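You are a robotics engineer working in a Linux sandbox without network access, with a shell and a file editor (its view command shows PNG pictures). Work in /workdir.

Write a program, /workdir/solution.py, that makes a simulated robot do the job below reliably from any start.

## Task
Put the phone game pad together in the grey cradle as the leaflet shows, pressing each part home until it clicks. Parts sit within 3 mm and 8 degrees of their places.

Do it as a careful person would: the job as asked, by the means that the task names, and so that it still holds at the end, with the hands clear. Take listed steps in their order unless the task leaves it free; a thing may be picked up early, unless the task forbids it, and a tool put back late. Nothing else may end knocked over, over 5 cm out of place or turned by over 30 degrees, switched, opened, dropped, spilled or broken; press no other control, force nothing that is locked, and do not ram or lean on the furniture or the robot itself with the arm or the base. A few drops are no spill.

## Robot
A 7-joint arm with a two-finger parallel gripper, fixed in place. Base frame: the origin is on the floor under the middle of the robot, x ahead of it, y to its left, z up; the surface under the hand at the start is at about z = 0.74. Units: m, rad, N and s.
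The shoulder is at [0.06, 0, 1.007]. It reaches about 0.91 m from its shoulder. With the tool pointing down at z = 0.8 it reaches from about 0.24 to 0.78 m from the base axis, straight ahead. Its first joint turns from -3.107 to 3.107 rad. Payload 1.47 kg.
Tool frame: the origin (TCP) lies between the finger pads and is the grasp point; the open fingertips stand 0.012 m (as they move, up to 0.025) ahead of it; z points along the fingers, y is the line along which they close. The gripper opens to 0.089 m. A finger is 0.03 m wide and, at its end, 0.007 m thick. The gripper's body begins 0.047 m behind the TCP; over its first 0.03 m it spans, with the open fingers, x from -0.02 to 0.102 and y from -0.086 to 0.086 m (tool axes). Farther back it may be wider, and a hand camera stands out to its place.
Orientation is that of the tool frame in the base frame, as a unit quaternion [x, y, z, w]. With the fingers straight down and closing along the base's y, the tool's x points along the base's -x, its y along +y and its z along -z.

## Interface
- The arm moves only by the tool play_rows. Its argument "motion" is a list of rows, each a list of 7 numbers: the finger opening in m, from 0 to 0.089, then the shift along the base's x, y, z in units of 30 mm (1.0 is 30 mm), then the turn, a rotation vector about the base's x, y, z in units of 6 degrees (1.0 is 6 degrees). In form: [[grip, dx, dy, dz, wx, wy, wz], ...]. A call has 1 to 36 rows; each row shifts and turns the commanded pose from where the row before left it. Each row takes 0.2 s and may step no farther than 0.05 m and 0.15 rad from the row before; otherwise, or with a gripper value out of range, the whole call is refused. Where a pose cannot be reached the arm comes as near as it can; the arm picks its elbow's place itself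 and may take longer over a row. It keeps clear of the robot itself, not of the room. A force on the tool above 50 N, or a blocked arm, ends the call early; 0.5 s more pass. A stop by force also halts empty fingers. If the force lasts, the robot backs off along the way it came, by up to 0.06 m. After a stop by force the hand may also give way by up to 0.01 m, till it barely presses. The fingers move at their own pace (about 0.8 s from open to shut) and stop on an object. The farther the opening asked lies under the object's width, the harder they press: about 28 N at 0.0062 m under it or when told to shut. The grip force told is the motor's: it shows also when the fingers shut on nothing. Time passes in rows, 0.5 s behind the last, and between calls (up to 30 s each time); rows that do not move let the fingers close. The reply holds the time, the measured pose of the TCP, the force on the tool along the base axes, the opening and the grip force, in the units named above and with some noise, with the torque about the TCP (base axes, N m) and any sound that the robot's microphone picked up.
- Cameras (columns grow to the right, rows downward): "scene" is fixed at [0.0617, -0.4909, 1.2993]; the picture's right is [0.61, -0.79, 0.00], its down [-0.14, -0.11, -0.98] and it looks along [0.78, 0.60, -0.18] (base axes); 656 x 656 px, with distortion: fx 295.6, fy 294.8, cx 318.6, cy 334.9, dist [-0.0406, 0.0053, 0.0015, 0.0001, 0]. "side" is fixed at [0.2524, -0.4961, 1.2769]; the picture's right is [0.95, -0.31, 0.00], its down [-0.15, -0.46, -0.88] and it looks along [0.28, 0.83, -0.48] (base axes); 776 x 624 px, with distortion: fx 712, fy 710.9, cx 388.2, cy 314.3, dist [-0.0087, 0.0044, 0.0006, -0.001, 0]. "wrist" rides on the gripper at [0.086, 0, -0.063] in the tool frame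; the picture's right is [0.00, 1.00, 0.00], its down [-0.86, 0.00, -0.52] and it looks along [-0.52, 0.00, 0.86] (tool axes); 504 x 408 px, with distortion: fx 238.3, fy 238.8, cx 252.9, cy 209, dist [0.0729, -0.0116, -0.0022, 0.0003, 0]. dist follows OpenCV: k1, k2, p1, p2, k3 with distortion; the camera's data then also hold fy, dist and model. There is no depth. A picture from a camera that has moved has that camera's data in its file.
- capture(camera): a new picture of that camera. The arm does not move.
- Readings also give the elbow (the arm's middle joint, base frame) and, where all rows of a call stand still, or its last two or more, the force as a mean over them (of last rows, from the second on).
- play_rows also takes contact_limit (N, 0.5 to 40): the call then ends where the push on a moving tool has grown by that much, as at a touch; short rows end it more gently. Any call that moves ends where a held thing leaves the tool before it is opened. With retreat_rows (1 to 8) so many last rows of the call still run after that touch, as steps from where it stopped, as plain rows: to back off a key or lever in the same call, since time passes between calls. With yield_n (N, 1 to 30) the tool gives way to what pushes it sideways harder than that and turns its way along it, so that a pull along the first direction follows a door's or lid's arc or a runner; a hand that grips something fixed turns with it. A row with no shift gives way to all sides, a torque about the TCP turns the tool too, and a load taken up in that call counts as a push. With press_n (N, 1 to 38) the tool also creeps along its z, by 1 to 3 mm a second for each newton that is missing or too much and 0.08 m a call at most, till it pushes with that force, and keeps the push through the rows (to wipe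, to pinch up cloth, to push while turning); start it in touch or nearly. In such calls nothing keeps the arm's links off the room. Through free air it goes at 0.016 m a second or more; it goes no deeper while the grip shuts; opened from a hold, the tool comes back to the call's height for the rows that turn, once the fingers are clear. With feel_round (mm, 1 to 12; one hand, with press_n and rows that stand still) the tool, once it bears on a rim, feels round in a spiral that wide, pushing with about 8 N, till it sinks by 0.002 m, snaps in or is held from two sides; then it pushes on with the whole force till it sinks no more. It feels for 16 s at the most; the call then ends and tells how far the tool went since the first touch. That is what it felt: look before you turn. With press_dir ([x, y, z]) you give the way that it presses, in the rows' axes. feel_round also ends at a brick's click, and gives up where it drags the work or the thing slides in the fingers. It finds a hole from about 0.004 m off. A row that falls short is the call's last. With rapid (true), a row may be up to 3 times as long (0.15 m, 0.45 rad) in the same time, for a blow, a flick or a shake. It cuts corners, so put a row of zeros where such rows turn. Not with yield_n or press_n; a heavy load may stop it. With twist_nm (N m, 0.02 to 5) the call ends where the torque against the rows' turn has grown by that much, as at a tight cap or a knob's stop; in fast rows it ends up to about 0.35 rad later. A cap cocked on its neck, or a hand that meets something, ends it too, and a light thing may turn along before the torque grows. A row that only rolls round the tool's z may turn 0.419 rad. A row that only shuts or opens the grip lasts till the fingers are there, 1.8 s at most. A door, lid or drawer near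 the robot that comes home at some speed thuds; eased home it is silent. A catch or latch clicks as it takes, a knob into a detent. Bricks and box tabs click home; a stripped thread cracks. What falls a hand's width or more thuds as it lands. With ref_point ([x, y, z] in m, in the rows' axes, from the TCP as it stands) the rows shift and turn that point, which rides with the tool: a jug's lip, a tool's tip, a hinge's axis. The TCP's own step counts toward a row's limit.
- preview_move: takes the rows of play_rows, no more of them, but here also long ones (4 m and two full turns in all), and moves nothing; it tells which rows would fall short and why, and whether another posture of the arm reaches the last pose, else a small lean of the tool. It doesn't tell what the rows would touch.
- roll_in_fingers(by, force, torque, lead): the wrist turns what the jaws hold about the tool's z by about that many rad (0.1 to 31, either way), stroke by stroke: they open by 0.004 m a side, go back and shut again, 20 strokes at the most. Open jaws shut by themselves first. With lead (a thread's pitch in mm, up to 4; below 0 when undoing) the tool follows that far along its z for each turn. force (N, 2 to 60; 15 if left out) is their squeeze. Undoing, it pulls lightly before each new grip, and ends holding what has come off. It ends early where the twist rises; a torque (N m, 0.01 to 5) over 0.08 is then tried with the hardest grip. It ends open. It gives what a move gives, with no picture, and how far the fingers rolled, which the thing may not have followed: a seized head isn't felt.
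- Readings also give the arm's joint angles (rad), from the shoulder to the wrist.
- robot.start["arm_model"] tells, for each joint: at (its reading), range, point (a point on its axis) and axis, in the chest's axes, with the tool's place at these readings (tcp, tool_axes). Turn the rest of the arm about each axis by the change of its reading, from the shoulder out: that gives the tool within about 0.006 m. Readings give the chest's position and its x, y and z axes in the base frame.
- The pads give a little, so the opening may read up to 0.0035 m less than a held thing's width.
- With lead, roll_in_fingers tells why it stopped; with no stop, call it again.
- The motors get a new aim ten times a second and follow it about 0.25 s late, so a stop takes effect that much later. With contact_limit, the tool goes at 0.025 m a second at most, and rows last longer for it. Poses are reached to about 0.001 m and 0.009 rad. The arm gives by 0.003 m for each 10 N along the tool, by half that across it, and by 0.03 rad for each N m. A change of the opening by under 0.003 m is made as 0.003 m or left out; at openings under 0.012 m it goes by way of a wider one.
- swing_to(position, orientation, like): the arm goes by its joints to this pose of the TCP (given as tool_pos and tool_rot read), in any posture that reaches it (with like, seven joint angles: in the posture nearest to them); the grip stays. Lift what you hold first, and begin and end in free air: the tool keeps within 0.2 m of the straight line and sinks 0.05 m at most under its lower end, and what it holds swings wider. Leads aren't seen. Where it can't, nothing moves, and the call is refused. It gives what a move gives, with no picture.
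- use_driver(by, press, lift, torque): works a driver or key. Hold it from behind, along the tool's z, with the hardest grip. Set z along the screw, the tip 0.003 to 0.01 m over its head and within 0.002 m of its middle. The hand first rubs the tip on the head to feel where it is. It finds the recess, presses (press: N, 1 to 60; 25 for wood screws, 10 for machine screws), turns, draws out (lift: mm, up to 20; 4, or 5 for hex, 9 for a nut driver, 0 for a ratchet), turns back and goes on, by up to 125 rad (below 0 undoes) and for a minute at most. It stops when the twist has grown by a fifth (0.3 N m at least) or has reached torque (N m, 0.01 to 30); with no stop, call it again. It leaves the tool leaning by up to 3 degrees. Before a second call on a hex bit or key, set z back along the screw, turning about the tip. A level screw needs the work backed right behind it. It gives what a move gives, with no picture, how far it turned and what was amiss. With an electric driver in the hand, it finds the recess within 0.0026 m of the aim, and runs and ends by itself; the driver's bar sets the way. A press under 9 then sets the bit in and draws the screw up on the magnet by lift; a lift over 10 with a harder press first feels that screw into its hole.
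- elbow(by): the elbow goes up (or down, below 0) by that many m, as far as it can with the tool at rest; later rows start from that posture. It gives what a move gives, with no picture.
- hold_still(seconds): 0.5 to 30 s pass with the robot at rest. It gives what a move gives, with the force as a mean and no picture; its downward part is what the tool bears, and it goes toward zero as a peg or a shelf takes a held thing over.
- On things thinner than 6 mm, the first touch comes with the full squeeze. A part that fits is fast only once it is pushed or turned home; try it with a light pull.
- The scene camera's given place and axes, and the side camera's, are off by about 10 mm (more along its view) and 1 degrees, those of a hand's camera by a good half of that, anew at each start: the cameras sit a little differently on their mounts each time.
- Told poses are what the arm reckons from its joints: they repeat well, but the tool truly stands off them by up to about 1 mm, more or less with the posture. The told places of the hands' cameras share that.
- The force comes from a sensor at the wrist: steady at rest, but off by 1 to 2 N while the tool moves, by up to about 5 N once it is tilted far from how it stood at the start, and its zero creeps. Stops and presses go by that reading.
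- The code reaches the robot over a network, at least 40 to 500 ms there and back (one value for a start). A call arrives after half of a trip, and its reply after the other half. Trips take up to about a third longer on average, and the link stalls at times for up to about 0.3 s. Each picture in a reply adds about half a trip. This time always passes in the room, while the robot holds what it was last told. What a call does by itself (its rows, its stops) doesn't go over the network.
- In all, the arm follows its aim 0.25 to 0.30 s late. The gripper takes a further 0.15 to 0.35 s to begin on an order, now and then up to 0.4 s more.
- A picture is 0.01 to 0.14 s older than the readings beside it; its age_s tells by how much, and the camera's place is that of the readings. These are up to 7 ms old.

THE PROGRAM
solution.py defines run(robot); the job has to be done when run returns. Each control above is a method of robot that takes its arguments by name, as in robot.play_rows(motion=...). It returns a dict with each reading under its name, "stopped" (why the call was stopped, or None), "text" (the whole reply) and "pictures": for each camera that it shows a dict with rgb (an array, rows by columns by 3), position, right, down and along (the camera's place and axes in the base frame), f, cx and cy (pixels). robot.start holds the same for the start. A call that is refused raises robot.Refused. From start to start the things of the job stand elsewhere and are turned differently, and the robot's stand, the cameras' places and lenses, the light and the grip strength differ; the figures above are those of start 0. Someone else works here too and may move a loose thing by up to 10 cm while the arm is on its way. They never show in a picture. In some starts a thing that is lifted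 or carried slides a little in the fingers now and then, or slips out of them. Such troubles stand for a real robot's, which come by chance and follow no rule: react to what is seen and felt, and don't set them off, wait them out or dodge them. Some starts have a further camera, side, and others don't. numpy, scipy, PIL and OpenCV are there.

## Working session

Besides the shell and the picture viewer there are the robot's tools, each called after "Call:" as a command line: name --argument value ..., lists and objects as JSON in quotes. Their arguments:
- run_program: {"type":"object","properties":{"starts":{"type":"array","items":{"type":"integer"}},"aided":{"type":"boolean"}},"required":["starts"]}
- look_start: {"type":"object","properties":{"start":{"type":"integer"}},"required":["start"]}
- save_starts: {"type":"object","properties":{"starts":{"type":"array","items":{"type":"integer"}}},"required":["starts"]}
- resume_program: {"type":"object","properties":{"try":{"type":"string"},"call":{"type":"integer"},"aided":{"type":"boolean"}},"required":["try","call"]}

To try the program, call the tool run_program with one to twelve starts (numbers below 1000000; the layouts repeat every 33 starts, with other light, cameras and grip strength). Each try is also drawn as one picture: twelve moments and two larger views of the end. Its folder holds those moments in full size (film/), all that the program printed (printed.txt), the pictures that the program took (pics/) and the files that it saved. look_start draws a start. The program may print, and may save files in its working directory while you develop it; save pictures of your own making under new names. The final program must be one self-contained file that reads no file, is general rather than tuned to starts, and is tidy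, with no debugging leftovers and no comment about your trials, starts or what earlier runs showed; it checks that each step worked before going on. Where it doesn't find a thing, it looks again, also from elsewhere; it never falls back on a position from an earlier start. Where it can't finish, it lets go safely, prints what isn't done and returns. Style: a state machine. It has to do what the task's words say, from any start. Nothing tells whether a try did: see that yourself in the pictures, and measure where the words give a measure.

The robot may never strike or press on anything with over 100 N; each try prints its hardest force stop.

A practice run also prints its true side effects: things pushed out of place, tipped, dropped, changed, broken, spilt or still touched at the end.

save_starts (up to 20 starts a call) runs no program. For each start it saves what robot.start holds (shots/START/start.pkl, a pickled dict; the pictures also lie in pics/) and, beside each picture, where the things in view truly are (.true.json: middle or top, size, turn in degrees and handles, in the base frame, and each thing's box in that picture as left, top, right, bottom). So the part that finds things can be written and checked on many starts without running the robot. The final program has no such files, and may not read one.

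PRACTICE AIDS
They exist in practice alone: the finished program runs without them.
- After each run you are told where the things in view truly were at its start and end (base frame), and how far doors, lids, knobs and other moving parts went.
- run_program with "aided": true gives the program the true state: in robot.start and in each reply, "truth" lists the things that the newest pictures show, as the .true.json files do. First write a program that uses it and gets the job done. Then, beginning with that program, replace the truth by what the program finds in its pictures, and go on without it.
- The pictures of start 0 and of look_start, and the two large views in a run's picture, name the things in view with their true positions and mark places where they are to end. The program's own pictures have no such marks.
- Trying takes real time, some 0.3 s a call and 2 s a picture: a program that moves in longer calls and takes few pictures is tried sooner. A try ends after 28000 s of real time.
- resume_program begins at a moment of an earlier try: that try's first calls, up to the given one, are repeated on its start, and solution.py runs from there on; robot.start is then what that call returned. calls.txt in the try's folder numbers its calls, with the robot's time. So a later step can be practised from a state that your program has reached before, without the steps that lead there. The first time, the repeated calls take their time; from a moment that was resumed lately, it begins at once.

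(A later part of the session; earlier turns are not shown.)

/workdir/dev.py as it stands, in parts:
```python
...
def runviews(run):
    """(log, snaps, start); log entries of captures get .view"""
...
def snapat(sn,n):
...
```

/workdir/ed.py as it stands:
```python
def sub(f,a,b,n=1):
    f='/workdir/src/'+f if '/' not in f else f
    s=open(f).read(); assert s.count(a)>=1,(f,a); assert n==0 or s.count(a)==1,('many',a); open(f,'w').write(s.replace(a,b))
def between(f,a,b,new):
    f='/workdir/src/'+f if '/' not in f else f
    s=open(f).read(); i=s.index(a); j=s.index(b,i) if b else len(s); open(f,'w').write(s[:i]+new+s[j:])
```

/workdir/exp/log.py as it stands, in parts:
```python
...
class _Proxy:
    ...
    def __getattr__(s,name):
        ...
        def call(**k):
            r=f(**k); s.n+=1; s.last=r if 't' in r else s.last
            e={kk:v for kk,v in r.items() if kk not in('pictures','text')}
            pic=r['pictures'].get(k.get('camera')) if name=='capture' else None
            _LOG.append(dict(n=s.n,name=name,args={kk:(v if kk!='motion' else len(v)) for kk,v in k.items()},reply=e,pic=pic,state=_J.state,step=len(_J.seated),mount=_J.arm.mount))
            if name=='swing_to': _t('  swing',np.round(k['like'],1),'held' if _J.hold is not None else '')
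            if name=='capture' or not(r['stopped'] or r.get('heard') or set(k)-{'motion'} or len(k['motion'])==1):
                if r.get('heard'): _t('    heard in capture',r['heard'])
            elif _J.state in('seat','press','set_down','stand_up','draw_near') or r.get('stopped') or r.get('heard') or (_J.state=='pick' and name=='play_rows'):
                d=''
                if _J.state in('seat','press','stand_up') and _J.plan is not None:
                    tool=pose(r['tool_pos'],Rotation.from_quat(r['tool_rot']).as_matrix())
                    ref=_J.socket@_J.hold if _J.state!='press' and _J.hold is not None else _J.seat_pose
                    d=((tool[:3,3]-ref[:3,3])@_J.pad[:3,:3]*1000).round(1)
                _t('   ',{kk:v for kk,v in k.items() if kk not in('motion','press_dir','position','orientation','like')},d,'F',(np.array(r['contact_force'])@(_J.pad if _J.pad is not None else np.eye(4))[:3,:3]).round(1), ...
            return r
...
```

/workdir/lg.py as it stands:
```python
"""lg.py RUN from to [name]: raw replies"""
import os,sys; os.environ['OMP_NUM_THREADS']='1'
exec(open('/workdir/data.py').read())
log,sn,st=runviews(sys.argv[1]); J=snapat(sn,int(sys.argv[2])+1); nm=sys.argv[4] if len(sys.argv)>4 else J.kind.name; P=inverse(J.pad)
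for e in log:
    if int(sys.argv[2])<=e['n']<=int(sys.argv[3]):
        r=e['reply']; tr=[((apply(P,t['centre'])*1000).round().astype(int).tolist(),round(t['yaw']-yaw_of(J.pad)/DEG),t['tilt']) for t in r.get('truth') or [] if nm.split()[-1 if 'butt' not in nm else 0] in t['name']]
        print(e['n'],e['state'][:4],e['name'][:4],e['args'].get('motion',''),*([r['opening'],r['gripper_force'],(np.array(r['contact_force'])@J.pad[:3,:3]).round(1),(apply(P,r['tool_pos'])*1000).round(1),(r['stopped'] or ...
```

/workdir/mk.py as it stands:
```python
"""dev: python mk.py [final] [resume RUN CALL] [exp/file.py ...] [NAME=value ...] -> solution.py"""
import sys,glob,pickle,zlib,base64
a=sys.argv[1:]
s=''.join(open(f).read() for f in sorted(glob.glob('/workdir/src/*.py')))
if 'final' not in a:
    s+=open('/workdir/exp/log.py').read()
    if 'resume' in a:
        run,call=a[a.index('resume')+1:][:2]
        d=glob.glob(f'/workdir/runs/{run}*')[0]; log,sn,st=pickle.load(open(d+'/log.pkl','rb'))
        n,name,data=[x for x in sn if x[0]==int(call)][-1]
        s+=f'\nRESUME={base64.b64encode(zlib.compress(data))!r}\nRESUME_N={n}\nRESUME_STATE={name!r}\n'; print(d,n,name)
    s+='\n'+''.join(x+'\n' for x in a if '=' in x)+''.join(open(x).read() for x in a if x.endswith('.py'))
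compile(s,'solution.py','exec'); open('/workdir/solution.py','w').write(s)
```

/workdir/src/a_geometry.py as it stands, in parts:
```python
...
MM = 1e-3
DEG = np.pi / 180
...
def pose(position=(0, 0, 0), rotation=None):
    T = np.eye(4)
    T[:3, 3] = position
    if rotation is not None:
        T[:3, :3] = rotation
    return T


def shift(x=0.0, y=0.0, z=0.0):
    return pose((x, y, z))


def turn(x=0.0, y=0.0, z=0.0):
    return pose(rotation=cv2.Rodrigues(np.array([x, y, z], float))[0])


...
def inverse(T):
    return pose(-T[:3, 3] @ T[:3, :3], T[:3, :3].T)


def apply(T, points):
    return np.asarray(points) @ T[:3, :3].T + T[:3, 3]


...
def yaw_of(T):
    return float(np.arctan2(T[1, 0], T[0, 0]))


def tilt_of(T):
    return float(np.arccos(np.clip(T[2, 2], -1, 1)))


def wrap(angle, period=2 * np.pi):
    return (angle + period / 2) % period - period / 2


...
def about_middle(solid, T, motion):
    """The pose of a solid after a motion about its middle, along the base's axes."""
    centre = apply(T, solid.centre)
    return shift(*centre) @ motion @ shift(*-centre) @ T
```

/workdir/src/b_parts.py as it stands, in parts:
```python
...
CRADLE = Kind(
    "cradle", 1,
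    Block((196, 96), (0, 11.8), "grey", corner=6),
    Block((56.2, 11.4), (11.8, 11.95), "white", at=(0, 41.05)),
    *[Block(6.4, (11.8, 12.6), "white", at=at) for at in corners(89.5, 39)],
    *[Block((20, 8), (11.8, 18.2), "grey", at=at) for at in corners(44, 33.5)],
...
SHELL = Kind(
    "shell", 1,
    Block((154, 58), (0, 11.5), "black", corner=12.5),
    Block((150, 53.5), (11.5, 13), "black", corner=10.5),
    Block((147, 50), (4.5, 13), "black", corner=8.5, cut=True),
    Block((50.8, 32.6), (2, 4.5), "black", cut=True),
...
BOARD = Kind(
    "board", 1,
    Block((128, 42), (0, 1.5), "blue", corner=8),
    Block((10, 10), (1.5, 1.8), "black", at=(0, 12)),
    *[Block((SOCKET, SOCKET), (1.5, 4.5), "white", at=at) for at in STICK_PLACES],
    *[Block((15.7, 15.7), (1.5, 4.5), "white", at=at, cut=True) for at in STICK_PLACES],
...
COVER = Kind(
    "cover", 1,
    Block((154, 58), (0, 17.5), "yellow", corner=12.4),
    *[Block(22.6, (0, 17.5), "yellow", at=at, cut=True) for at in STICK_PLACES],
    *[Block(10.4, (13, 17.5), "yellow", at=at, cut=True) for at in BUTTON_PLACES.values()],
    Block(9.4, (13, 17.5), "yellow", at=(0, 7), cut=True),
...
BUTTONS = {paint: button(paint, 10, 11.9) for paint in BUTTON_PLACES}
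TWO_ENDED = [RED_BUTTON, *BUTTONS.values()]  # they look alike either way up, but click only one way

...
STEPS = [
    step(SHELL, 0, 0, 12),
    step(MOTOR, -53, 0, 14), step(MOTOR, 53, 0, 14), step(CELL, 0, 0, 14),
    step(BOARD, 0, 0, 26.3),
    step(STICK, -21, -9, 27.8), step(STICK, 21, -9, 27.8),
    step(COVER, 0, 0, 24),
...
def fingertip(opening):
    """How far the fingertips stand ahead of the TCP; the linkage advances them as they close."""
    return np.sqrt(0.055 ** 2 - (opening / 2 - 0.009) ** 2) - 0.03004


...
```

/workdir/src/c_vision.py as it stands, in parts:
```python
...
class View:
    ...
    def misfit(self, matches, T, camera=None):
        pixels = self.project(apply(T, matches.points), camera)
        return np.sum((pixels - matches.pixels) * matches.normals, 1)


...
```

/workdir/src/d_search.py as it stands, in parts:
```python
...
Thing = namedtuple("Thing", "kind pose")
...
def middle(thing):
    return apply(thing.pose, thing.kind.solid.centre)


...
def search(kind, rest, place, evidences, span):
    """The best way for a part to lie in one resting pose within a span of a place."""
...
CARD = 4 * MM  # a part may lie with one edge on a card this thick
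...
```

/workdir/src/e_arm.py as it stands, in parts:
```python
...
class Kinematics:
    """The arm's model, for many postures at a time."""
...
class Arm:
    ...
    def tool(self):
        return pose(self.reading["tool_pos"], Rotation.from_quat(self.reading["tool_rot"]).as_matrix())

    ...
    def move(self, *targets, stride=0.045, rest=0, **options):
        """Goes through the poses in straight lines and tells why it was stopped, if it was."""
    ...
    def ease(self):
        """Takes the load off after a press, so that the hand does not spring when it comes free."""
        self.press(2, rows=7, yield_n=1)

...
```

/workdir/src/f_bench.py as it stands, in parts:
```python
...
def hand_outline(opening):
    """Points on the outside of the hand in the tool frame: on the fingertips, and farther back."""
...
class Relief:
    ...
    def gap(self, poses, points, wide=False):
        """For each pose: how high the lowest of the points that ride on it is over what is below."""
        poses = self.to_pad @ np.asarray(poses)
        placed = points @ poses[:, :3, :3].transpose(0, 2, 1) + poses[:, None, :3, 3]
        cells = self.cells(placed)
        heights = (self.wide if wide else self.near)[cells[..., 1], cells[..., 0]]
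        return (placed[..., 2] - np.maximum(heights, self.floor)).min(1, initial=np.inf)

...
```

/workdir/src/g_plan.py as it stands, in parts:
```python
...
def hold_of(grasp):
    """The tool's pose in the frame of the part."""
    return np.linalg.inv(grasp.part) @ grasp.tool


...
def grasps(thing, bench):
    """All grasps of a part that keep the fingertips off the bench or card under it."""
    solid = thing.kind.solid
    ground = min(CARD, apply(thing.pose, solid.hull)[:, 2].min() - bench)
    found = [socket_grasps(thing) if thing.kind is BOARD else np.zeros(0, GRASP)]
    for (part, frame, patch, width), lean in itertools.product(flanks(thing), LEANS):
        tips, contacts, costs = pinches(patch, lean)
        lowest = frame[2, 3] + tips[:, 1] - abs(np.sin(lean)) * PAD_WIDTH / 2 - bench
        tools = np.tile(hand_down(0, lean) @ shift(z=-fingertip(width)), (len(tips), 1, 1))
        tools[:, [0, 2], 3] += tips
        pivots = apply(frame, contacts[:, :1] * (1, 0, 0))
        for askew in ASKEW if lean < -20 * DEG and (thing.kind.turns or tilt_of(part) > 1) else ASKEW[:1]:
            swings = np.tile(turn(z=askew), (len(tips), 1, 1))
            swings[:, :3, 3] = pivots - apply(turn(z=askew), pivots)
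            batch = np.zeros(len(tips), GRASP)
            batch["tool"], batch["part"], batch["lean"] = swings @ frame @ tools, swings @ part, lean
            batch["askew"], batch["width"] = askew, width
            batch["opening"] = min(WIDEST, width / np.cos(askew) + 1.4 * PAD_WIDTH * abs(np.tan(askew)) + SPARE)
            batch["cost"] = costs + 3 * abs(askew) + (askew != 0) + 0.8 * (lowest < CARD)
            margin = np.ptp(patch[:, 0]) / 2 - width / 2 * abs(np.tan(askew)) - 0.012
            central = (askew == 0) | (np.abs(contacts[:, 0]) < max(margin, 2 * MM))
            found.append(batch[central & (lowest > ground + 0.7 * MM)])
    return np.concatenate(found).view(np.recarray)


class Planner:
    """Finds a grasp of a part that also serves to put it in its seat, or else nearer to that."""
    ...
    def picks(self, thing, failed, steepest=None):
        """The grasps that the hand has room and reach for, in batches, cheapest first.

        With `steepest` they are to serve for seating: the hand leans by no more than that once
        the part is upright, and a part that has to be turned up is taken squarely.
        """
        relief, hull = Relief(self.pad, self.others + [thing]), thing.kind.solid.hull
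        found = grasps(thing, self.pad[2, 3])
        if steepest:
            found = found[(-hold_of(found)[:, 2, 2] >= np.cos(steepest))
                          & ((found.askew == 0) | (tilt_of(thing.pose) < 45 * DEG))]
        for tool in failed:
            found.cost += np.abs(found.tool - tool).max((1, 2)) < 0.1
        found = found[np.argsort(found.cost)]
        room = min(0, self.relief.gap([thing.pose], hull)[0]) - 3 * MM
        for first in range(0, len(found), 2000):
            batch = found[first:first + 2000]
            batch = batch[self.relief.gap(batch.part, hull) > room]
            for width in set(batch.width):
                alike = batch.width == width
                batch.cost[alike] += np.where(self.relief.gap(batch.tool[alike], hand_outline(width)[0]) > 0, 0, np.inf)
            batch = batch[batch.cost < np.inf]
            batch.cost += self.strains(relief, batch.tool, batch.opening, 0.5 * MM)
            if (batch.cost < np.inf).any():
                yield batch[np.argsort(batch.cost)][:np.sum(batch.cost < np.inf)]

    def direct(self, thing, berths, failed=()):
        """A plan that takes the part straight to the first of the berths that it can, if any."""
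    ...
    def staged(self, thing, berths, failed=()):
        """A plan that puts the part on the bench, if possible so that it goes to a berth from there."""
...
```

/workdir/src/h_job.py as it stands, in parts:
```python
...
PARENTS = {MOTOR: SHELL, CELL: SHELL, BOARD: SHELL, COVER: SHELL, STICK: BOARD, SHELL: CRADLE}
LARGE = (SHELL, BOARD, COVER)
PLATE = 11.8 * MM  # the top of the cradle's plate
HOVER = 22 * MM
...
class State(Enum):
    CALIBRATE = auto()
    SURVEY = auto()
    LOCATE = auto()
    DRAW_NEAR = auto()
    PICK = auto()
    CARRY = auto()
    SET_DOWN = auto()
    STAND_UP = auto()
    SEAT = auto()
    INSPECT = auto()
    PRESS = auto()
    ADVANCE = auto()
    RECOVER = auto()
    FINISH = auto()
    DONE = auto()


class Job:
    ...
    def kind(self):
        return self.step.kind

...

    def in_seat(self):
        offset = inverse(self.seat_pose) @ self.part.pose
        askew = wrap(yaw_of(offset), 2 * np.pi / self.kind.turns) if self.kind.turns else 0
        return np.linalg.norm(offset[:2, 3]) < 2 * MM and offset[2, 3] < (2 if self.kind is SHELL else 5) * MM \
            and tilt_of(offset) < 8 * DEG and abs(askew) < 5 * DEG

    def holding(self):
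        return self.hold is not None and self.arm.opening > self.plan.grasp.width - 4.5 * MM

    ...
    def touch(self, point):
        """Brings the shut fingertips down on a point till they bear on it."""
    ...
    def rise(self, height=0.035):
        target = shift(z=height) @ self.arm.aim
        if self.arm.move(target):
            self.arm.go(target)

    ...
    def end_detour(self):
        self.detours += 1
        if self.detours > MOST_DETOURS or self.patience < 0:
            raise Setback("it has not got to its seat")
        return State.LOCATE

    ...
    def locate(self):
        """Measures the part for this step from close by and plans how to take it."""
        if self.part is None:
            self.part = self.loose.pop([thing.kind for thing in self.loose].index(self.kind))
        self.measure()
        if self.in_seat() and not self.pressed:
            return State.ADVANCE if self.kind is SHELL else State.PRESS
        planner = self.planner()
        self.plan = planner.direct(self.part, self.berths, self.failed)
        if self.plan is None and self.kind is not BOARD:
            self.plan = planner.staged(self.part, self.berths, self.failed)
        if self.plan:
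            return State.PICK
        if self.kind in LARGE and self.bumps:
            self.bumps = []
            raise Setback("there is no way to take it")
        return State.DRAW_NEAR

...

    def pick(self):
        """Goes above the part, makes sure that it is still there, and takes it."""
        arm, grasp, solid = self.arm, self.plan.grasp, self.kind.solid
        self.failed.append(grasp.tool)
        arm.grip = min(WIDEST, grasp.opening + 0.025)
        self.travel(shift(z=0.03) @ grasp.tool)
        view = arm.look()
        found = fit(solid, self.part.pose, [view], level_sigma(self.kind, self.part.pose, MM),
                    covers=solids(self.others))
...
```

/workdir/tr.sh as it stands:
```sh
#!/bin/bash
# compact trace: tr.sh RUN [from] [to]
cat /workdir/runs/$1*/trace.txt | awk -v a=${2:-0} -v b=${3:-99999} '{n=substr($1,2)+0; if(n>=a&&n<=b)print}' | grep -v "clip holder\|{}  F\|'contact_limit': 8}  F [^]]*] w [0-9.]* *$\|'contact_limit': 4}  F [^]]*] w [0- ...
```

```bash
cd /workdir && cat data.py | head -60; ls -la runs/028_start282/log.pkl; W=300 ./tr.sh 028_start282 80 96
```

```text
"""dev: datasets of e4"""
exec(open('/workdir/dev.py').read())
import glob
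STARTS=[9,21,2,16,24,26,31,7,1,3,22,12]
def dataset(s):
    f=sorted(glob.glob(f'/workdir/runs/01[12]_start{s}/log.pkl'))[-1]
    log,info,start=pickle.load(open(f,'rb')); return log,info,start
def mkview(e,mount=np.eye(4)):
    tag,pic,tool,op,tr=e[:5]; v=View(pic); v.tool=tool; v.pose=tool@CAMERA_IN_TOOL@mount; v.covers=[(fingers(op),tool)]; v.tag=tag; v.truth=tr; return v
CAL=pickle.load(open('/workdir/calib.pkl','rb'))
TRUTHKIND={'pad shell':SHELL,'rumble motor':MOTOR,'pouch cell':CELL,'pad circuit board':BOARD,'stick module':STICK,'pad cover':COVER,'steering key':KEY,'thumb cap':CAP,'red button':RED_BUTTON,**{k+' button':v for k,v in BUTTONS.items()}}
def views_of(s):
    log,info,st=dataset(s); mount,pad,_=CAL[s]; return [mkview(e,mount) for e in log],pad,st
def survey_set(name):
    d=pickle.load(open(f'/workdir/sv/{name}.pkl','rb')); V=[]
    for e in d['views']:
        v=View.__new__(View); v.__dict__.update(e); v.rgb=v.rgb.astype(np.float32); v.covers=[(fingers(WIDEST),v.tool)]; V.append(v)
    d['views']=V; d['seated']=[Thing(KINDS[n],T) for n,T in d['seated']]; return d
def survey_names(): return sorted(f.split('/')[-1][:-4] for f in glob.glob('/workdir/sv/*.pkl'))
def halves(names):
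    import sys,subprocess,os
    if len(sys.argv)>1: return [n for n in names if any(n==a or (a.endswith('*') and n.startswith(a[:-1])) for a in sys.argv[1:])]
    ps=[subprocess.Popen([sys.executable,sys.argv[0],*names[k::2]],stdout=subprocess.PIPE,stderr=subprocess.STDOUT,text=True,env={**os.environ,'OMP_NUM_THREADS':'1'}) for k in (0,1)]
    for p in ps: print(p.communicate()[0],end='')
    return []
def close_set(name):
    out=pickle.load(open(f'/workdir/cv/{name}.pkl','rb'))
    for d in out:
        V=[]
        for e in d['views']:
            v=View.__new__(View); v.__dict__.update(e); v.rgb=v.rgb.astype(np.float32); v.covers=[(fingers(WIDEST),v.tool)]; V.append(v)
        d['views']=V; d['kind']=KINDS[d['kind']]; d['others']=[Thing(KINDS[n],T) for n,T in d['others']]
    return out
def close_names(): return sorted(f.split('/')[-1][:-4] for f in glob.glob('/workdir/cv/*.pkl') if len(pickle.load(open(f,'rb'))))
def short(k): return k.name.split()[-1][:4] if 'butt' not in k.name else k.name[:3]
-rw-r--r-- 1 agent agent 94695420 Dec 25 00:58 runs/028_start282/log.pkl
 | examine [-0.3 -0.6 12.2] y0.2 t0.6 0.63 | refine [-0.5 -2.5 11.8] y2.9 t0.0 0.38 | examine [-0.3 -0.6 12.2] y0.1 t0.6 0.63
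[83] ADVANCE 0 shell
[83] LOCATE 1 motor | refine [374.8 12.8 -0. ] y-137.7 t0.0 1.51 | at [374.8 12.8 -0. ] y-137.7 t0.0 plan home w24/61 l-25>-25 [-8.6 0. 10.6] cpu8
[88] PICK 1 motor | fit motor [0.18 -0.24 0. ] [-0. 0. 0.3] 0.93
```

```bash
cd /workdir && python - <<'EOF'
import glob,re
for f in sorted(glob.glob('runs/02[2-8]*/trace.txt')):
    L=open(f).read().split('\n'); kind=None
    for i,l in enumerate(L):
        m=re.search(r'\] LOCATE \d+ (.*)',l)
        if m: kind=m.group(1)
        m=re.search(r'plan (\w+).* w(\d+)/(\d+) (l\S+)',l)
        if m and int(m.group(3))-int(m.group(2))>9 and kind!='board':
            out=[]
            for k in L[i+1:i+60]:
                if 'LOCATE' in k: break
                if '!!' in k: out.append(k.split('!!')[1][9:45])
                if re.search(r'\] (INSPECT|ADVANCE|SET_DOWN)',k): out.append(k.split()[2])
                if "fit ['"+kind in k: out.append(k.split()[-1])
            print(f.split('/')[1],l.split()[0],kind,*m.groups(),out)
EOF
```

```text
022_start139 [541 phone clip HOLDER 30 47 l-57>33 ['0.66', '0.87', '0.75']
022_start154 [335 cover home 58 76 l-33>-33 ['0.8', '0.73', '0.77', 'ADVANCE']
022_start154 [584 phone clip HOLDER 30 57 l-57>33 ['0.9', '0.26', '0.26', "'it did not go in')", '0.39', '0.47', "'it did not go in')", '0.61', '0.4', 'SET_DOWN']
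022_start154 [629 phone clip HOLDER 30 57 l-57>28 ['0.21', "'the fingers did not close on it')"]
022_start154 [642 phone clip HOLDER 30 47 l-57>25 ['0.48', "'the fingers did not close on it')"]
022_start154 [656 phone clip HOLDER 30 47 l-62>28 ["'the arm fell short')"]
022_start154 [668 phone clip HOLDER 30 57 l-62>28 ['0.68', '0.35', '0.31']
023_start174 [400 white button BENCH 12 47 l-25>-25 ['0.87', '0.41', '0.39', 'SET_DOWN']
023_start186 [561 purple button BENCH 12 38 l-45>-45 ['0.89', "'stopped in row 8: the held thing le"]
023_start187 [271 cover home 58 76 l-33>-33 ['0.67', '0.67', '0.69', 'ADVANCE']
028_start282 [88 motor home 24 61 l-25>-25 ['0.93', '0.34', '0.32', "'it slipped out of the fingers')"]
028_start282 [121 motor home 24 51 l-33>-24 ['0.73', "'the fingers did not close on it')"]
028_start282 [139 motor home 24 51 l-25>-33 ['0.78', "'the fingers did not close on it')"]
028_start282 [153 motor home 24 51 l-25>-16 ['0.77', "'the fingers did not close on it')"]
028_start282 [171 motor home 24 51 l-25>-20 ['0.8', "'the fingers did not close on it')"]
028_start282 [187 motor home 24 41 l-33>-30 ['0.88', '0.65', '0.66', 'INSPECT', 'ADVANCE']
028_start285 [421 purple button BENCH 12 38 l-45>-45 ['0.79', '0.65', '0.67', 'SET_DOWN']
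028_start286 [502 cover home 58 76 l-33>-33 ['0.76', "'stopped in row 5: the held thing le"]
028_start294 [232 cell home 32 59 l-25>-25 ['1.0', '0.94', '0.76', "'it did not go in')", '0.89', '0.92', "'it did not go in')", '0.93', '0.93', 'SET_DOWN']
028_start294 [271 cell home 32 59 l-25>-25 ['0.99', '0.42', '0.42', "'it slipped out of the fingers')"]
028_start294 [364 cell home 32 59 l-25>-24 ['0.46', "'the fingers met something')"]
028_start294 [429 cell home 32 59 l-25>-25 ['0.55', "'the fingers met something')"]
```

```bash
cd /workdir && python - <<'EOF'
import glob,re,collections,numpy as np
D=collections.defaultdict(list)
W={'shell':58,'motor':23.8,'cell':32,'board':42,'stick module':14.8,'cover':58,'steering key':23.8,'thumb cap':18.8,'red button':8.8,'phone clip':29.8}
for f in sorted(glob.glob('runs/02[3-8]*/trace.txt')):
    L=open(f).read().split('\n')
    for i,l in enumerate(L):
        m=re.search(r'\] LOCATE \d+ (.*)',l)
        if m: kind=m.group(1)
        m=re.search(r'plan (\w+).* w(\d+)/(\d+) (l\S+)',l)
        if m: w,o,ln=int(m.group(2)),int(m.group(3)),m.group(4)
        if re.search(r'\] SEAT',l):
            sup=[k.split()[-1] for k in L[i-6:i] if "fit ['"+kind in k]
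            for k in L[i+1:i+3]:
                m=re.search(r' w ([\d.]+)',k)
                if m:
                    op=float(m.group(1))*1000; ww=W.get(kind,10); ww=ww if abs(ww-w)<1 else w
                    D[kind if 'butt' not in kind else 'button'].append(op-ww)
                    if op-ww>0.8:
                        out=[]
                        for k2 in L[i+1:i+40]:
                            if 'LOCATE' in k2: break
                            if '!!' in k2: out.append(k2.split('!!')[1][9:45])
                            if 'feel' in k2: out.append('feel')
                            if re.search(r'\] (INSPECT|ADVANCE|SET_DOWN)',k2): out.append(k2.split()[2])
                        print(f.split('/')[1],l.split()[0],kind,w,o,ln,round(op-ww,1),sup,out)
                    break
for k,v in D.items(): print(k,len(v),np.percentile(v,[0,10,50,90,100]).round(1))
EOF
```

```text
023_start172 [224 board 42 60 l-25>-25 1.7 ['0.79', '0.85'] ['INSPECT', 'ADVANCE']
023_start174 [191 board 42 60 l-45>-45 1.9 ['0.88', '0.87'] ['INSPECT', 'ADVANCE']
023_start186 [286 board 42 82 l-57>-57 3.5 ['0.66', '0.88'] ['INSPECT', 'ADVANCE']
023_start187 [193 board 42 60 l-25>-25 1.5 ['0.46', '0.44'] ['INSPECT', 'ADVANCE']
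023_start196 [140 motor 24 32 l-12>-20 1.0 ['0.52', '0.49'] ['INSPECT', 'ADVANCE']
024_start198 [209 board 42 60 l-45>-45 2.8 ['0.29', '0.37'] ['INSPECT', 'ADVANCE']
024_start202 [192 board 42 70 l-45>-45 4.0 ['0.88', '0.89'] ['INSPECT', 'ADVANCE']
024_start206 [97 motor 24 32 l25>23 1.0 ['0.51', '0.5'] ['INSPECT', 'ADVANCE']
024_start207 [215 board 42 60 l-45>-45 2.6 ['0.76', '0.89'] ['INSPECT', 'ADVANCE']
024_start212 [125 motor 24 32 l-12>-16 1.1 ['0.49', '0.4'] ['feel', 'INSPECT', 'ADVANCE']
024_start229 [107 motor 24 32 l-12>-19 1.0 ['0.45', '0.32'] ['INSPECT', 'ADVANCE']
025_start237 [180 board 42 70 l-45>-45 4.4 ['0.92', '0.93'] ['INSPECT', 'ADVANCE']
028_start282 [102 motor 24 61 l-25>-25 2.1 ['0.34', '0.32'] ['feel', "'it slipped out of the fingers')"]
028_start282 [200 motor 24 41 l-33>-30 1.0 ['0.65', '0.66'] ['INSPECT', 'ADVANCE']
028_start285 [216 board 42 82 l-57>-57 2.3 ['0.69', '0.66'] ['INSPECT', 'ADVANCE']
028_start292 [183 board 42 60 l-33>-33 1.6 ['0.87', '0.88'] ['INSPECT', "'it does not lie in its seat')"]
028_start293 [517 phone clip 30 38 l-62>31 0.9 ['0.84', '0.73'] ['INSPECT', 'ADVANCE']
028_start294 [168 motor 24 32 l12>14 1.4 ['0.43', '0.35'] ['INSPECT', 'ADVANCE']
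028_start294 [244 cell 32 59 l-25>-25 20.4 ['0.94', '0.76'] ['feel', "'it did not go in')", 'feel', "'it did not go in')", 'SET_DOWN']
028_start294 [253 cell 32 59 l-25>-25 20.4 ['0.89', '0.92'] ['feel', "'it did not go in')", 'SET_DOWN']
028_start294 [283 cell 32 59 l-25>-25 20.4 ['0.42', '0.42'] ["'it slipped out of the fingers')"]
shell 40 [-1.6 -0.1  0.   0.1  0.8]
motor 77 [0.1 0.1 0.2 0.3 2.1]
cell 40 [-0.2 -0.1  0.   0.1 20.4]
board 39 [-11.2  -0.1   0.    2.6   4.4]
stick module 73 [-0.1 -0.1  0.3  0.4  0.8]
cover 38 [-0.1 -0.   0.   0.2  0.5]
button 184 [-0.5 -0.1  0.   0.1  0.2]
steering key 36 [0.1 0.1 0.2 0.5 0.7]
thumb cap 72 [-0.6 -0.3  0.   0.1  0.6]
phone clip 40 [0.1 0.1 0.2 0.3 0.9]
```

```bash
cd /workdir && cat > /tmp/e4.py <<'EOF'
from ed import *
f='g_plan.py'
sub(f,'''            batch["cost"] = costs + 3 * abs(askew) + (askew != 0) + 0.8 * (lowest < CARD)
''','''            wedging = thing.kind is BOARD and lean > -40 * DEG  # a finger's end may ride up on its thin edge
            batch["cost"] = costs + (3 + 4 * wedging) * abs(askew) + (askew != 0) + 0.8 * (lowest < CARD)
''')
sub(f,'''        the part is upright, and a part that has to be turned up is taken squarely.
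''','''        the part is upright, and a part that is small or has to be turned up is taken squarely.
''')
sub(f,'''            found = found[(-hold_of(found)[:, 2, 2] >= np.cos(steepest))
                          & ((found.askew == 0) | (tilt_of(thing.pose) < 45 * DEG))]
''','''            slack = 0 if tilt_of(thing.pose) > 45 * DEG else (35 if thing.kind in LARGE else 15) * DEG
            found = found[(-hold_of(found)[:, 2, 2] >= np.cos(steepest)) & (np.abs(found.askew) <= slack)]
''')
sub(f,'''            for width in set(batch.width):
                alike = batch.width == width
                batch.cost[alike] += np.where(self.relief.gap(batch.tool[alike], hand_outline(width)[0]) > 0, 0, np.inf)
            batch = batch[batch.cost < np.inf]
''','''            for width, opening in set(zip(batch.width, batch.opening)):
                stroke = np.vstack([hand_outline(span)[0] for span in np.arange(width, opening, 12 * MM)])
                alike = (batch.width == width) & (batch.opening == opening)
                batch.cost[alike] += np.where(self.relief.gap(batch.tool[alike], stroke) > 0, 0, np.inf)
            batch = batch[batch.cost < np.inf]
''')
sub('h_job.py','LARGE = (SHELL, BOARD, COVER)\n','')
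sub('b_parts.py','TWO_ENDED = [','LARGE = [SHELL, BOARD, COVER]\nTWO_ENDED = [')
f='h_job.py'
sub(f,'    DRAW_NEAR = auto()\n','    DRAW_NEAR = auto()\n    SLIDE = auto()\n')
between(f,'    def in_seat(self):','    def holding(self):','''    def misfit(self):
        """The part's pose in the frame of its seat, and how far it is turned from a way round that fits."""
        offset = inverse(self.seat_pose) @ self.part.pose
        return offset, wrap(yaw_of(offset), 2 * np.pi / self.kind.turns) if self.kind.turns else 0

    def in_seat(self):
        offset, twist = self.misfit()
        return np.linalg.norm(offset[:2, 3]) < 2 * MM and offset[2, 3] < (2 if self.kind is SHELL else 5) * MM \\
            and tilt_of(offset) < 8 * DEG and abs(twist) < 5 * DEG

    def by_seat(self):
        offset, twist = self.misfit()
        return np.linalg.norm(offset[:2, 3]) < 0.035 and tilt_of(offset) < 30 * DEG and abs(twist) < 60 * DEG

''')
sub(f,'''        if self.kind in LARGE and self.bumps:
''','''        if self.by_seat():
            return State.SLIDE
        if self.kind in LARGE and self.bumps:
''')
sub(f,'''    def pick(self):''','''    def slide(self):
        """Draws a part that lies by its seat and cannot be taken over that seat, under the shut fingertips."""
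        solid, self.bumps = self.kind.solid, []
        way = (apply(self.seat_pose, solid.centre) - middle(self.part)) * (1, 1, 0)
        goal = shift(*way) @ about_middle(solid, self.part.pose, turn(z=-self.misfit()[1]))
        self.touch(apply(self.part.pose, solid.centre * (1, 1, 2)))
        self.arm.move(goal @ inverse(self.part.pose) @ self.arm.aim, stride=1.5 * MM, press_n=3, press_dir=[0, 0, -1])
        self.arm.ease()
        self.rise()
        self.part = Thing(self.kind, goal)
        return self.end_detour()

    def pick(self):''')
EOF
python /tmp/e4.py; sed -i "s/'set_down','stand_up','draw_near')/'set_down','stand_up','draw_near','slide')/" exp/log.py; grep -n -A6 "^def about_middle" src/*.py; python mk.py; cat dev.py | head -40
cat > t60.py <<'EOF'
"""replan at the PICK snapshot N: t60.py RUN N ..."""
import os,sys,time; os.environ['OMP_NUM_THREADS']='1'
exec(open('data.py').read())
log,sn,st=runviews(sys.argv[1])
for n in map(int,sys.argv[2:]):
    J=snapat(sn,n); t=time.time(); P=Planner(Kinematics(st),J.pad,J.fixtures+J.seated+J.loose+J.bumps)
    seat=J.seated[0].pose@inverse(STEPS[0].seat)@STEPS[len(J.seated)].seat if J.seated else J.pad@STEPS[0].seat
    b=[Thing(CRADLE,seat)]; p=P.direct(J.part,b,J.failed); how='direct'
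    if p is None and J.part.kind is not BOARD: p=P.staged(J.part,b,J.failed); how='staged'
    g=p and p.grasp
    print(n,J.part.kind.name,p and (how,f'w{g.width*1000:.0f}/{g.opening*1000:.0f} l{g.lean/DEG:.0f} c{g.cost:.1f}',(apply(hold_of(g),(0,0,fingertip(g.width)))*1000).round(1)),round(time.time()-t))
EOF
(python t60.py 028_start294 214 232 & python t60.py 028_start282 88 121 139 153 171 187; wait; python t60.py 028_start286 208 367)
```

```text
src/a_geometry.py:225:def about_middle(solid, T, motion):
src/a_geometry.py-226-    """The pose of a solid after a motion about its middle, along the base's axes."""
src/a_geometry.py-227-    centre = apply(T, solid.centre)
src/a_geometry.py-228-    return shift(*centre) @ motion @ shift(*-centre) @ T
"""dev: load the sections as one namespace"""
import glob as _g
for _f in sorted(_g.glob('/workdir/src/*.py')): exec(compile(open(_f).read(),_f,'exec'))
np.set_printoptions(precision=4,suppress=True,linewidth=170)
def overlay(view,items,size=(420,320),pad=8,gamma=0.55,covers=()):
    """crop round the first item, edges drawn as dots; picture turned upright"""
    uvs=[]
    for solid,T in items:
        e=solid.edges(apply(inverse(T),view.eye),0.8/238); P=apply(T,e.points); uvs.append(view.project(P[~view.hides(P,covers)]))
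    box=view.project(apply(items[0][1],items[0][0].hull)); lo=box.min(0)-pad; hi=box.max(0)+pad; s=min(size[0]/(hi-lo)[0],size[1]/(hi-lo)[1]); c=(lo+hi)/2
    A=np.array([[-s,0,size[0]/2+c[0]*s],[0,-s,size[1]/2+c[1]*s]]); im=cv2.warpAffine((255*(np.clip(view.rgb[:,:,::-1],0,255)/255.)**gamma).astype(np.uint8),A,size,flags=cv2.INTER_CUBIC)
    for uv,col in zip(uvs,[(255,0,255),(0,255,0),(255,255,0),(0,0,255)]*9):
        for q in uv@A[:,:2].T+A[:,2]: cv2.circle(im,(int(q[0]*8),int(q[1]*8)),8,col,-1,cv2.LINE_AA,3)
    return im
def sheet(ims,n,name='/workdir/v/a.png',labels=None):
    ims=[i.copy() for i in ims]
    for i,l in zip(ims,labels or []): cv2.putText(i,str(l),(3,14),0,0.5,(0,0,0),3); cv2.putText(i,str(l),(3,14),0,0.5,(255,255,255),1)
    ims=ims+[np.zeros_like(ims[0])]*(-len(ims)%n)
    cv2.imwrite(name,np.vstack([np.hstack(ims[i:i+n]) for i in range(0,len(ims),n)]))
import pickle
def runlog(run):
    import glob; return pickle.load(open(glob.glob(f'/workdir/runs/{run:03d}_*/log.pkl')[0],'rb'))
def crop(rgb,box=(100,130,404,408),s=1.5,gamma=0.5):
    x0,y0,x1,y1=box; return cv2.resize((255*(np.asarray(rgb)[y0:y1,x0:x1,::-1][::-1,::-1]/255.)**gamma).astype(np.uint8),None,fx=s,fy=s,interpolation=cv2.INTER_CUBIC)
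def runviews(run):
    """(log, snaps, start); log entries of captures get .view"""
    import glob; d=sorted(glob.glob(f'/workdir/runs/{run}*'))[0]
    log,sn,st=pickle.load(open(d+'/log.pkl','rb')); last=st
    for e in log:
        if 'tool_pos' in e['reply']: last=e['reply']
        if e['pic'] is not None and e['args']['camera']=='wrist':
            v=View(e['pic']); v.tool=pose(last['tool_pos'],v.pose[:3,:3]@CAMERA_IN_TOOL[:3,:3].T); v.pose=v.tool@CAMERA_IN_TOOL@e['mount']; v.covers=[(fingers(last['opening']),v.tool)]
            v.truth=e['reply'].get('truth'); v.n=e['n']; v.state=e['state']; v.step=e['step']; e['view']=v
    return log,sn,st
KINDS={k.name:k for k in [*SEARCH_ORDER,CRADLE,LEAFLET,HOLDER,BUMP]}
def snapat(sn,n):
    import types
    def dec(v):
        if isinstance(v,tuple) and v and isinstance(v[0],str) and v[0]=='T': return Thing(KINDS[v[1]],v[2])
        if isinstance(v,tuple) and v and isinstance(v[0],str) and v[0]=='P':
214 cell ('direct', 'w50/58 l12 c1.4', array([-0. ,  7.2,  3. ])) 5
232 cell None 3
88 motor ('staged', 'w14/22 l0 c0.4', array([-0. ,  0. ,  4.3])) 7
121 motor ('staged', 'w14/22 l0 c1.4', array([  0. , -10.5,   6.3])) 8
139 motor ('staged', 'w14/22 l0 c1.4', array([  0. , -10.6,   6.2])) 9
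153 motor ('staged', 'w14/22 l0 c1.4', array([  0. , -12.9,   5.8])) 10
171 motor ('staged', 'w14/22 l-25 c1.2', array([  0. , -11.3,   6.3])) 9
187 motor ('staged', 'w14/22 l-12 c1.4', array([ 0. , -9.9,  6.7])) 12
208 board ('direct', 'w42/70 l-45 c4.6', array([-10.6,  -0. ,   5.8])) 3
367 board ('direct', 'w42/60 l-57 c4.5', array([-12.5,   0. ,   8.2])) 1
```

```bash
cd /workdir && python mk.py resume 028_start294 222 STOP_AT=4
```

```text
/workdir/runs/028_start294 222 locate
```

Call:
resume_program --try "028_start294" --call 222 --aided true

```text
start 294: the program ran to its end; ended at 670 s after 68 calls; force stops 0; side effects: none; picture: runs/029_start294/film.png
truly, at the start (base frame, m): pad shell middle [0.679, 0.043, 0.754], turned -87.0 degrees; pouch cell middle [0.586, -0.17, 0.756], turned -88.0 degrees; rumble motor middle [0.415, 0.115, 0.745], turned 177.0 degrees; rumble motor middle [0.485, -0.06, 0.748], turned 77.0 degrees; pad circuit board middle [0.708, 0.23, 0.754], turned -89.0 degrees; stick module middle [0.463, 0.204, 0.748], turned 148.0 degrees; stick module middle [0.54, 0.008, 0.748], turned 106.0 degrees; pad cover middle [0.701, -0.186, 0.753], turned 67.0 degrees; steering key middle [0.348, 0.201, 0.746], turned -128.0 degrees; red button middle [0.37, -0.068, 0.745], turned 140.0 degrees; orange button middle [0.604, 0.131, 0.746], turned -107.0 degrees; teal button middle [0.532, 0.341, 0.75], turned -127.0 degrees; purple button middle [0.629, 0.457, 0.746], turned -144.0 degrees; white button middle [0.464, 0.51, 0.746], turned -140.0 degrees; thumb cap middle [0.458, 0.128, 0.749], turned 63.0 degrees; thumb cap middle [0.582, 0.285, 0.753], turned 35.0 degrees
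truly, at the end (base frame, m): pad shell middle [0.55, 0.12, 0.762], turned -90.0 degrees; pouch cell middle [0.55, 0.12, 0.758], turned 90.0 degrees; rumble motor middle [0.55, 0.173, 0.76], turned 91.0 degrees; rumble motor middle [0.55, 0.067, 0.76], turned 89.0 degrees; pad circuit board middle [0.708, 0.23, 0.754], turned -89.0 degrees; stick module middle [0.463, 0.204, 0.748], turned 148.0 degrees; stick module middle [0.54, 0.008, 0.748], turned 106.0 degrees; pad cover middle [0.701, -0.186, 0.753], turned 67.0 degrees; steering key middle [0.348, 0.201, 0.746], turned -128.0 degrees; red button middle [0.37, -0.068, 0.745], turned 140.0 degrees; orange button middle [0.604, 0.131, 0.746], turned -107.0 degrees; teal button middle [0.532, 0.341, 0.75], turned -127.0 degrees; purple button middle [0.629, 0.457, 0.746], turned -144.0 degrees; white button middle [0.464, 0.51, 0.746], turned -140.0 degrees; thumb cap middle [0.458, 0.128, 0.749], turned 63.0 degrees; thumb cap middle [0.582, 0.285, 0.753], turned 35.0 degrees
WATCHDOG locate
Not done: board, stick module, stick module, cover, red button, steering key, orange button, teal button, white button, purple button, thumb cap, thumb cap, phone clip
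calls 290 t 670 cpu 39 MB 166
```

```bash
cd /workdir && W=600 ./tr.sh 029_start294 | cut -c1-600; python lg.py 029_start294 232 262 cell | cut -c1-160
```

```text
[222] LOCATE 3 cell | examine [17.2 3.7 28. ] y-156.3 t10.5 0.52 | refine [10.2 -0.7 18. ] y-157.4 t0.0 1.14 | examine [10.2 -0.6 18. ] y-157.5 t0.6 0.96 | examine [10.5 -0.5 18.3] y-157.3 t0.2 0.97
[232] SLIDE 3 cell | c2 F [-0.2 0. 0.9] LIM  | p4} F [-0.6 0.1 3.6] | p3} F [-0. -1. 4.7] | p2 F [-0.3 0.1 2.8] 
[240] LOCATE 3 cell | examine [-0.9 -5.6 9.8] y-172.6 t12.3 0.5 | refine [4.6 -1.6 18. ] y-165.9 t0.0 1.11 | examine [4.8 -1.5 18.6] y-165.9 t0.2 0.93
[245] SLIDE 3 cell | c2 F [-0.2 0. 1. ] LIM  | p4} F [-0. -1.2 4.7] | p3} F [1. 0.2 5.7] | p2 F [-0.2 -0.4 3.1] 
[252] LOCATE 3 cell | examine [1.8 -0.1 18.5] y-171.0 t0.2 0.96
[257] SLIDE 3 cell | c2 F [0.1 0. 0.7] LIM  | p4} F [-0. 0.7 3.6] | p3} F [0.5 -0.2 3.3] | p2 F [-0.2 0.3 2.5] 
[264] LOCATE 3 cell | examine [1.1 -0.1 18.3] y-173.0 t0.2 0.96
[269] SLIDE 3 cell | c2 F [-0.3 0.1 1. ] LIM  | p4} F [-0. -1.4 4.5] | p3} F [-0.4 0.1 0.4] | p2 F [-0.2 0. 2.8] 
[276] LOCATE 3 cell | examine [-0.3 -0.4 15.2] y180.0 t0.4 0.99
[281] PRESS 3 cell | c2 F [-0.3 0.4 1.1] LIM  | p4} F [-0. -0.7 4.5] | p10 F [0.4 -2. 10.2] | p16 F [0.1 -0.6 13.4] snap | p2 F [-1.5 0.6 3.1] 
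[290] ADVANCE 3 cell

232 loca capt  [([10, 0, 22], 203, 0)]
233 slid play 10 0.0888 0.1 [-0.1  0.1  0.4] [10.   1.4 78.3]   [([10, 0, 22], 203, 0)]
234 slid play 10 0.0888 0.1 [-0.1  0.   0.2] [11.3  0.4 71.6]   [([10, 0, 22], 203, 0)]
235 slid play 1 0.0 22.9 [-0.   0.   0.2] [11.3  0.4 71.6]   [([10, 0, 22], 203, 0)]
236 slid play 16 0.0 22.4 [-0.2  0.   0.9] [11.2  0.9 49.6] stopped in row 14: the force on the tool changed b  [([10, 0, 22], 203, 0)]
237 slid play 5 0.0 22.4 [-0.6  0.1  3.6] [11.4  0.9 49.5]   [([10, 0, 22], 203, 0)]
238 slid play 7 0.0 23.0 [-0.  -1.   4.7] [ 2.1  0.3 49.6]   [([5, -1, 22], 194, 0)]
239 slid play 7 0.0 22.0 [-0.3  0.1  2.8] [ 2.2  0.4 49.6]   [([4, -1, 22], 194, 0)]
240 slid play 1 0.0 22.8 [-0.2 -0.3  0.4] [ 2.  -0.5 82.7]   [([5, -1, 22], 194, 0)]
241 loca play 4 0.0888 0.1 [-0.3  0.1  0.1] [-42.4  25.3  98.9]   [([5, -1, 22], 194, 0)]
242 loca capt  [([5, -1, 22], 194, 0)]
243 loca play 8 0.0888 0.1 [-0.1  0.2  0.3] [-21.5  14.   92. ]   [([5, -1, 22], 194, 0)]
244 loca play 8 0.0888 0.1 [-0.2 -0.1  0.2] [ 1.4  2.2 85.5]   [([5, -1, 22], 194, 0)]
245 loca capt  [([5, -1, 22], 194, 0)]
246 slid play 11 0.0888 0.0 [-0.1  0.2  0.4] [ 5.7 -1.6 71.8]   [([5, -1, 22], 194, 0)]
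247 slid play 1 0.0 22.9 [-0.2  0.1  0.2] [ 5.3 -1.1 71.7]   [([5, -1, 22], 194, 0)]
248 slid play 16 0.0 22.2 [-0.2  0.   1. ] [ 5.2 -0.7 49.5] stopped in row 14: the force on the tool changed b  [([5, -1, 22], 194, 0)]
249 slid play 5 0.0 22.3 [-0.  -1.2  4.7] [ 5.  -0.4 49.5]   [([4, -1, 22], 194, 0)]
250 slid play 3 0.0 22.3 [1.  0.2 5.7] [ 1.4  0.5 49.7]   [([2, 0, 22], 189, 0)]
251 slid play 7 0.0 21.8 [-0.2 -0.4  3.1] [ 1.3  0.5 49.7]   [([2, 0, 22], 189, 0)]
252 slid play 1 0.0 22.4 [0.  0.1 0.2] [ 1.   0.1 83.5]   [([2, 0, 22], 189, 0)]
253 loca play 4 0.0888 0.0 [-0.3  0.2  0.2] [-47.2  12.8  98.1]   [([2, 0, 22], 189, 0)]
254 loca capt  [([2, 0, 22], 189, 0)]
255 loca play 8 0.0888 0.1 [-0.3  0.3  0.3] [-24.5   7.5  92.4]   [([2, 0, 22], 189, 0)]
256 loca play 8 0.0888 0.0 [-0.2  0.4  0.4] [ 0.7  2.4 85.5]   [([2, 0, 22], 189, 0)]
257 loca capt  [([2, 0, 22], 189, 0)]
258 slid play 13 0.0888 0.1 [-0.4  0.   0.4] [ 2.  -0.9 70. ]   [([2, 0, 22], 189, 0)]
259 slid play 1 0.0 21.8 [-0.4  0.   0.2] [ 2.2  0.  70.4]   [([2, 0, 22], 189, 0)]
260 slid play 15 0.0 21.6 [0.1 0.  0.7] [ 2.2 -0.3 49.7] stopped in row 13: the force on the tool changed b  [([2, 0, 22], 189, 0)]
261 slid play 5 0.0 22.2 [-0.   0.7  3.6] [ 2.1  0.  49.7]   [([2, 0, 22], 189, 0)]
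262 slid play 2 0.0 22.3 [ 0.5 -0.2  3.3] [ 0.9 -0.4 49.6]   [([1, 0, 22], 187, 0)]
```

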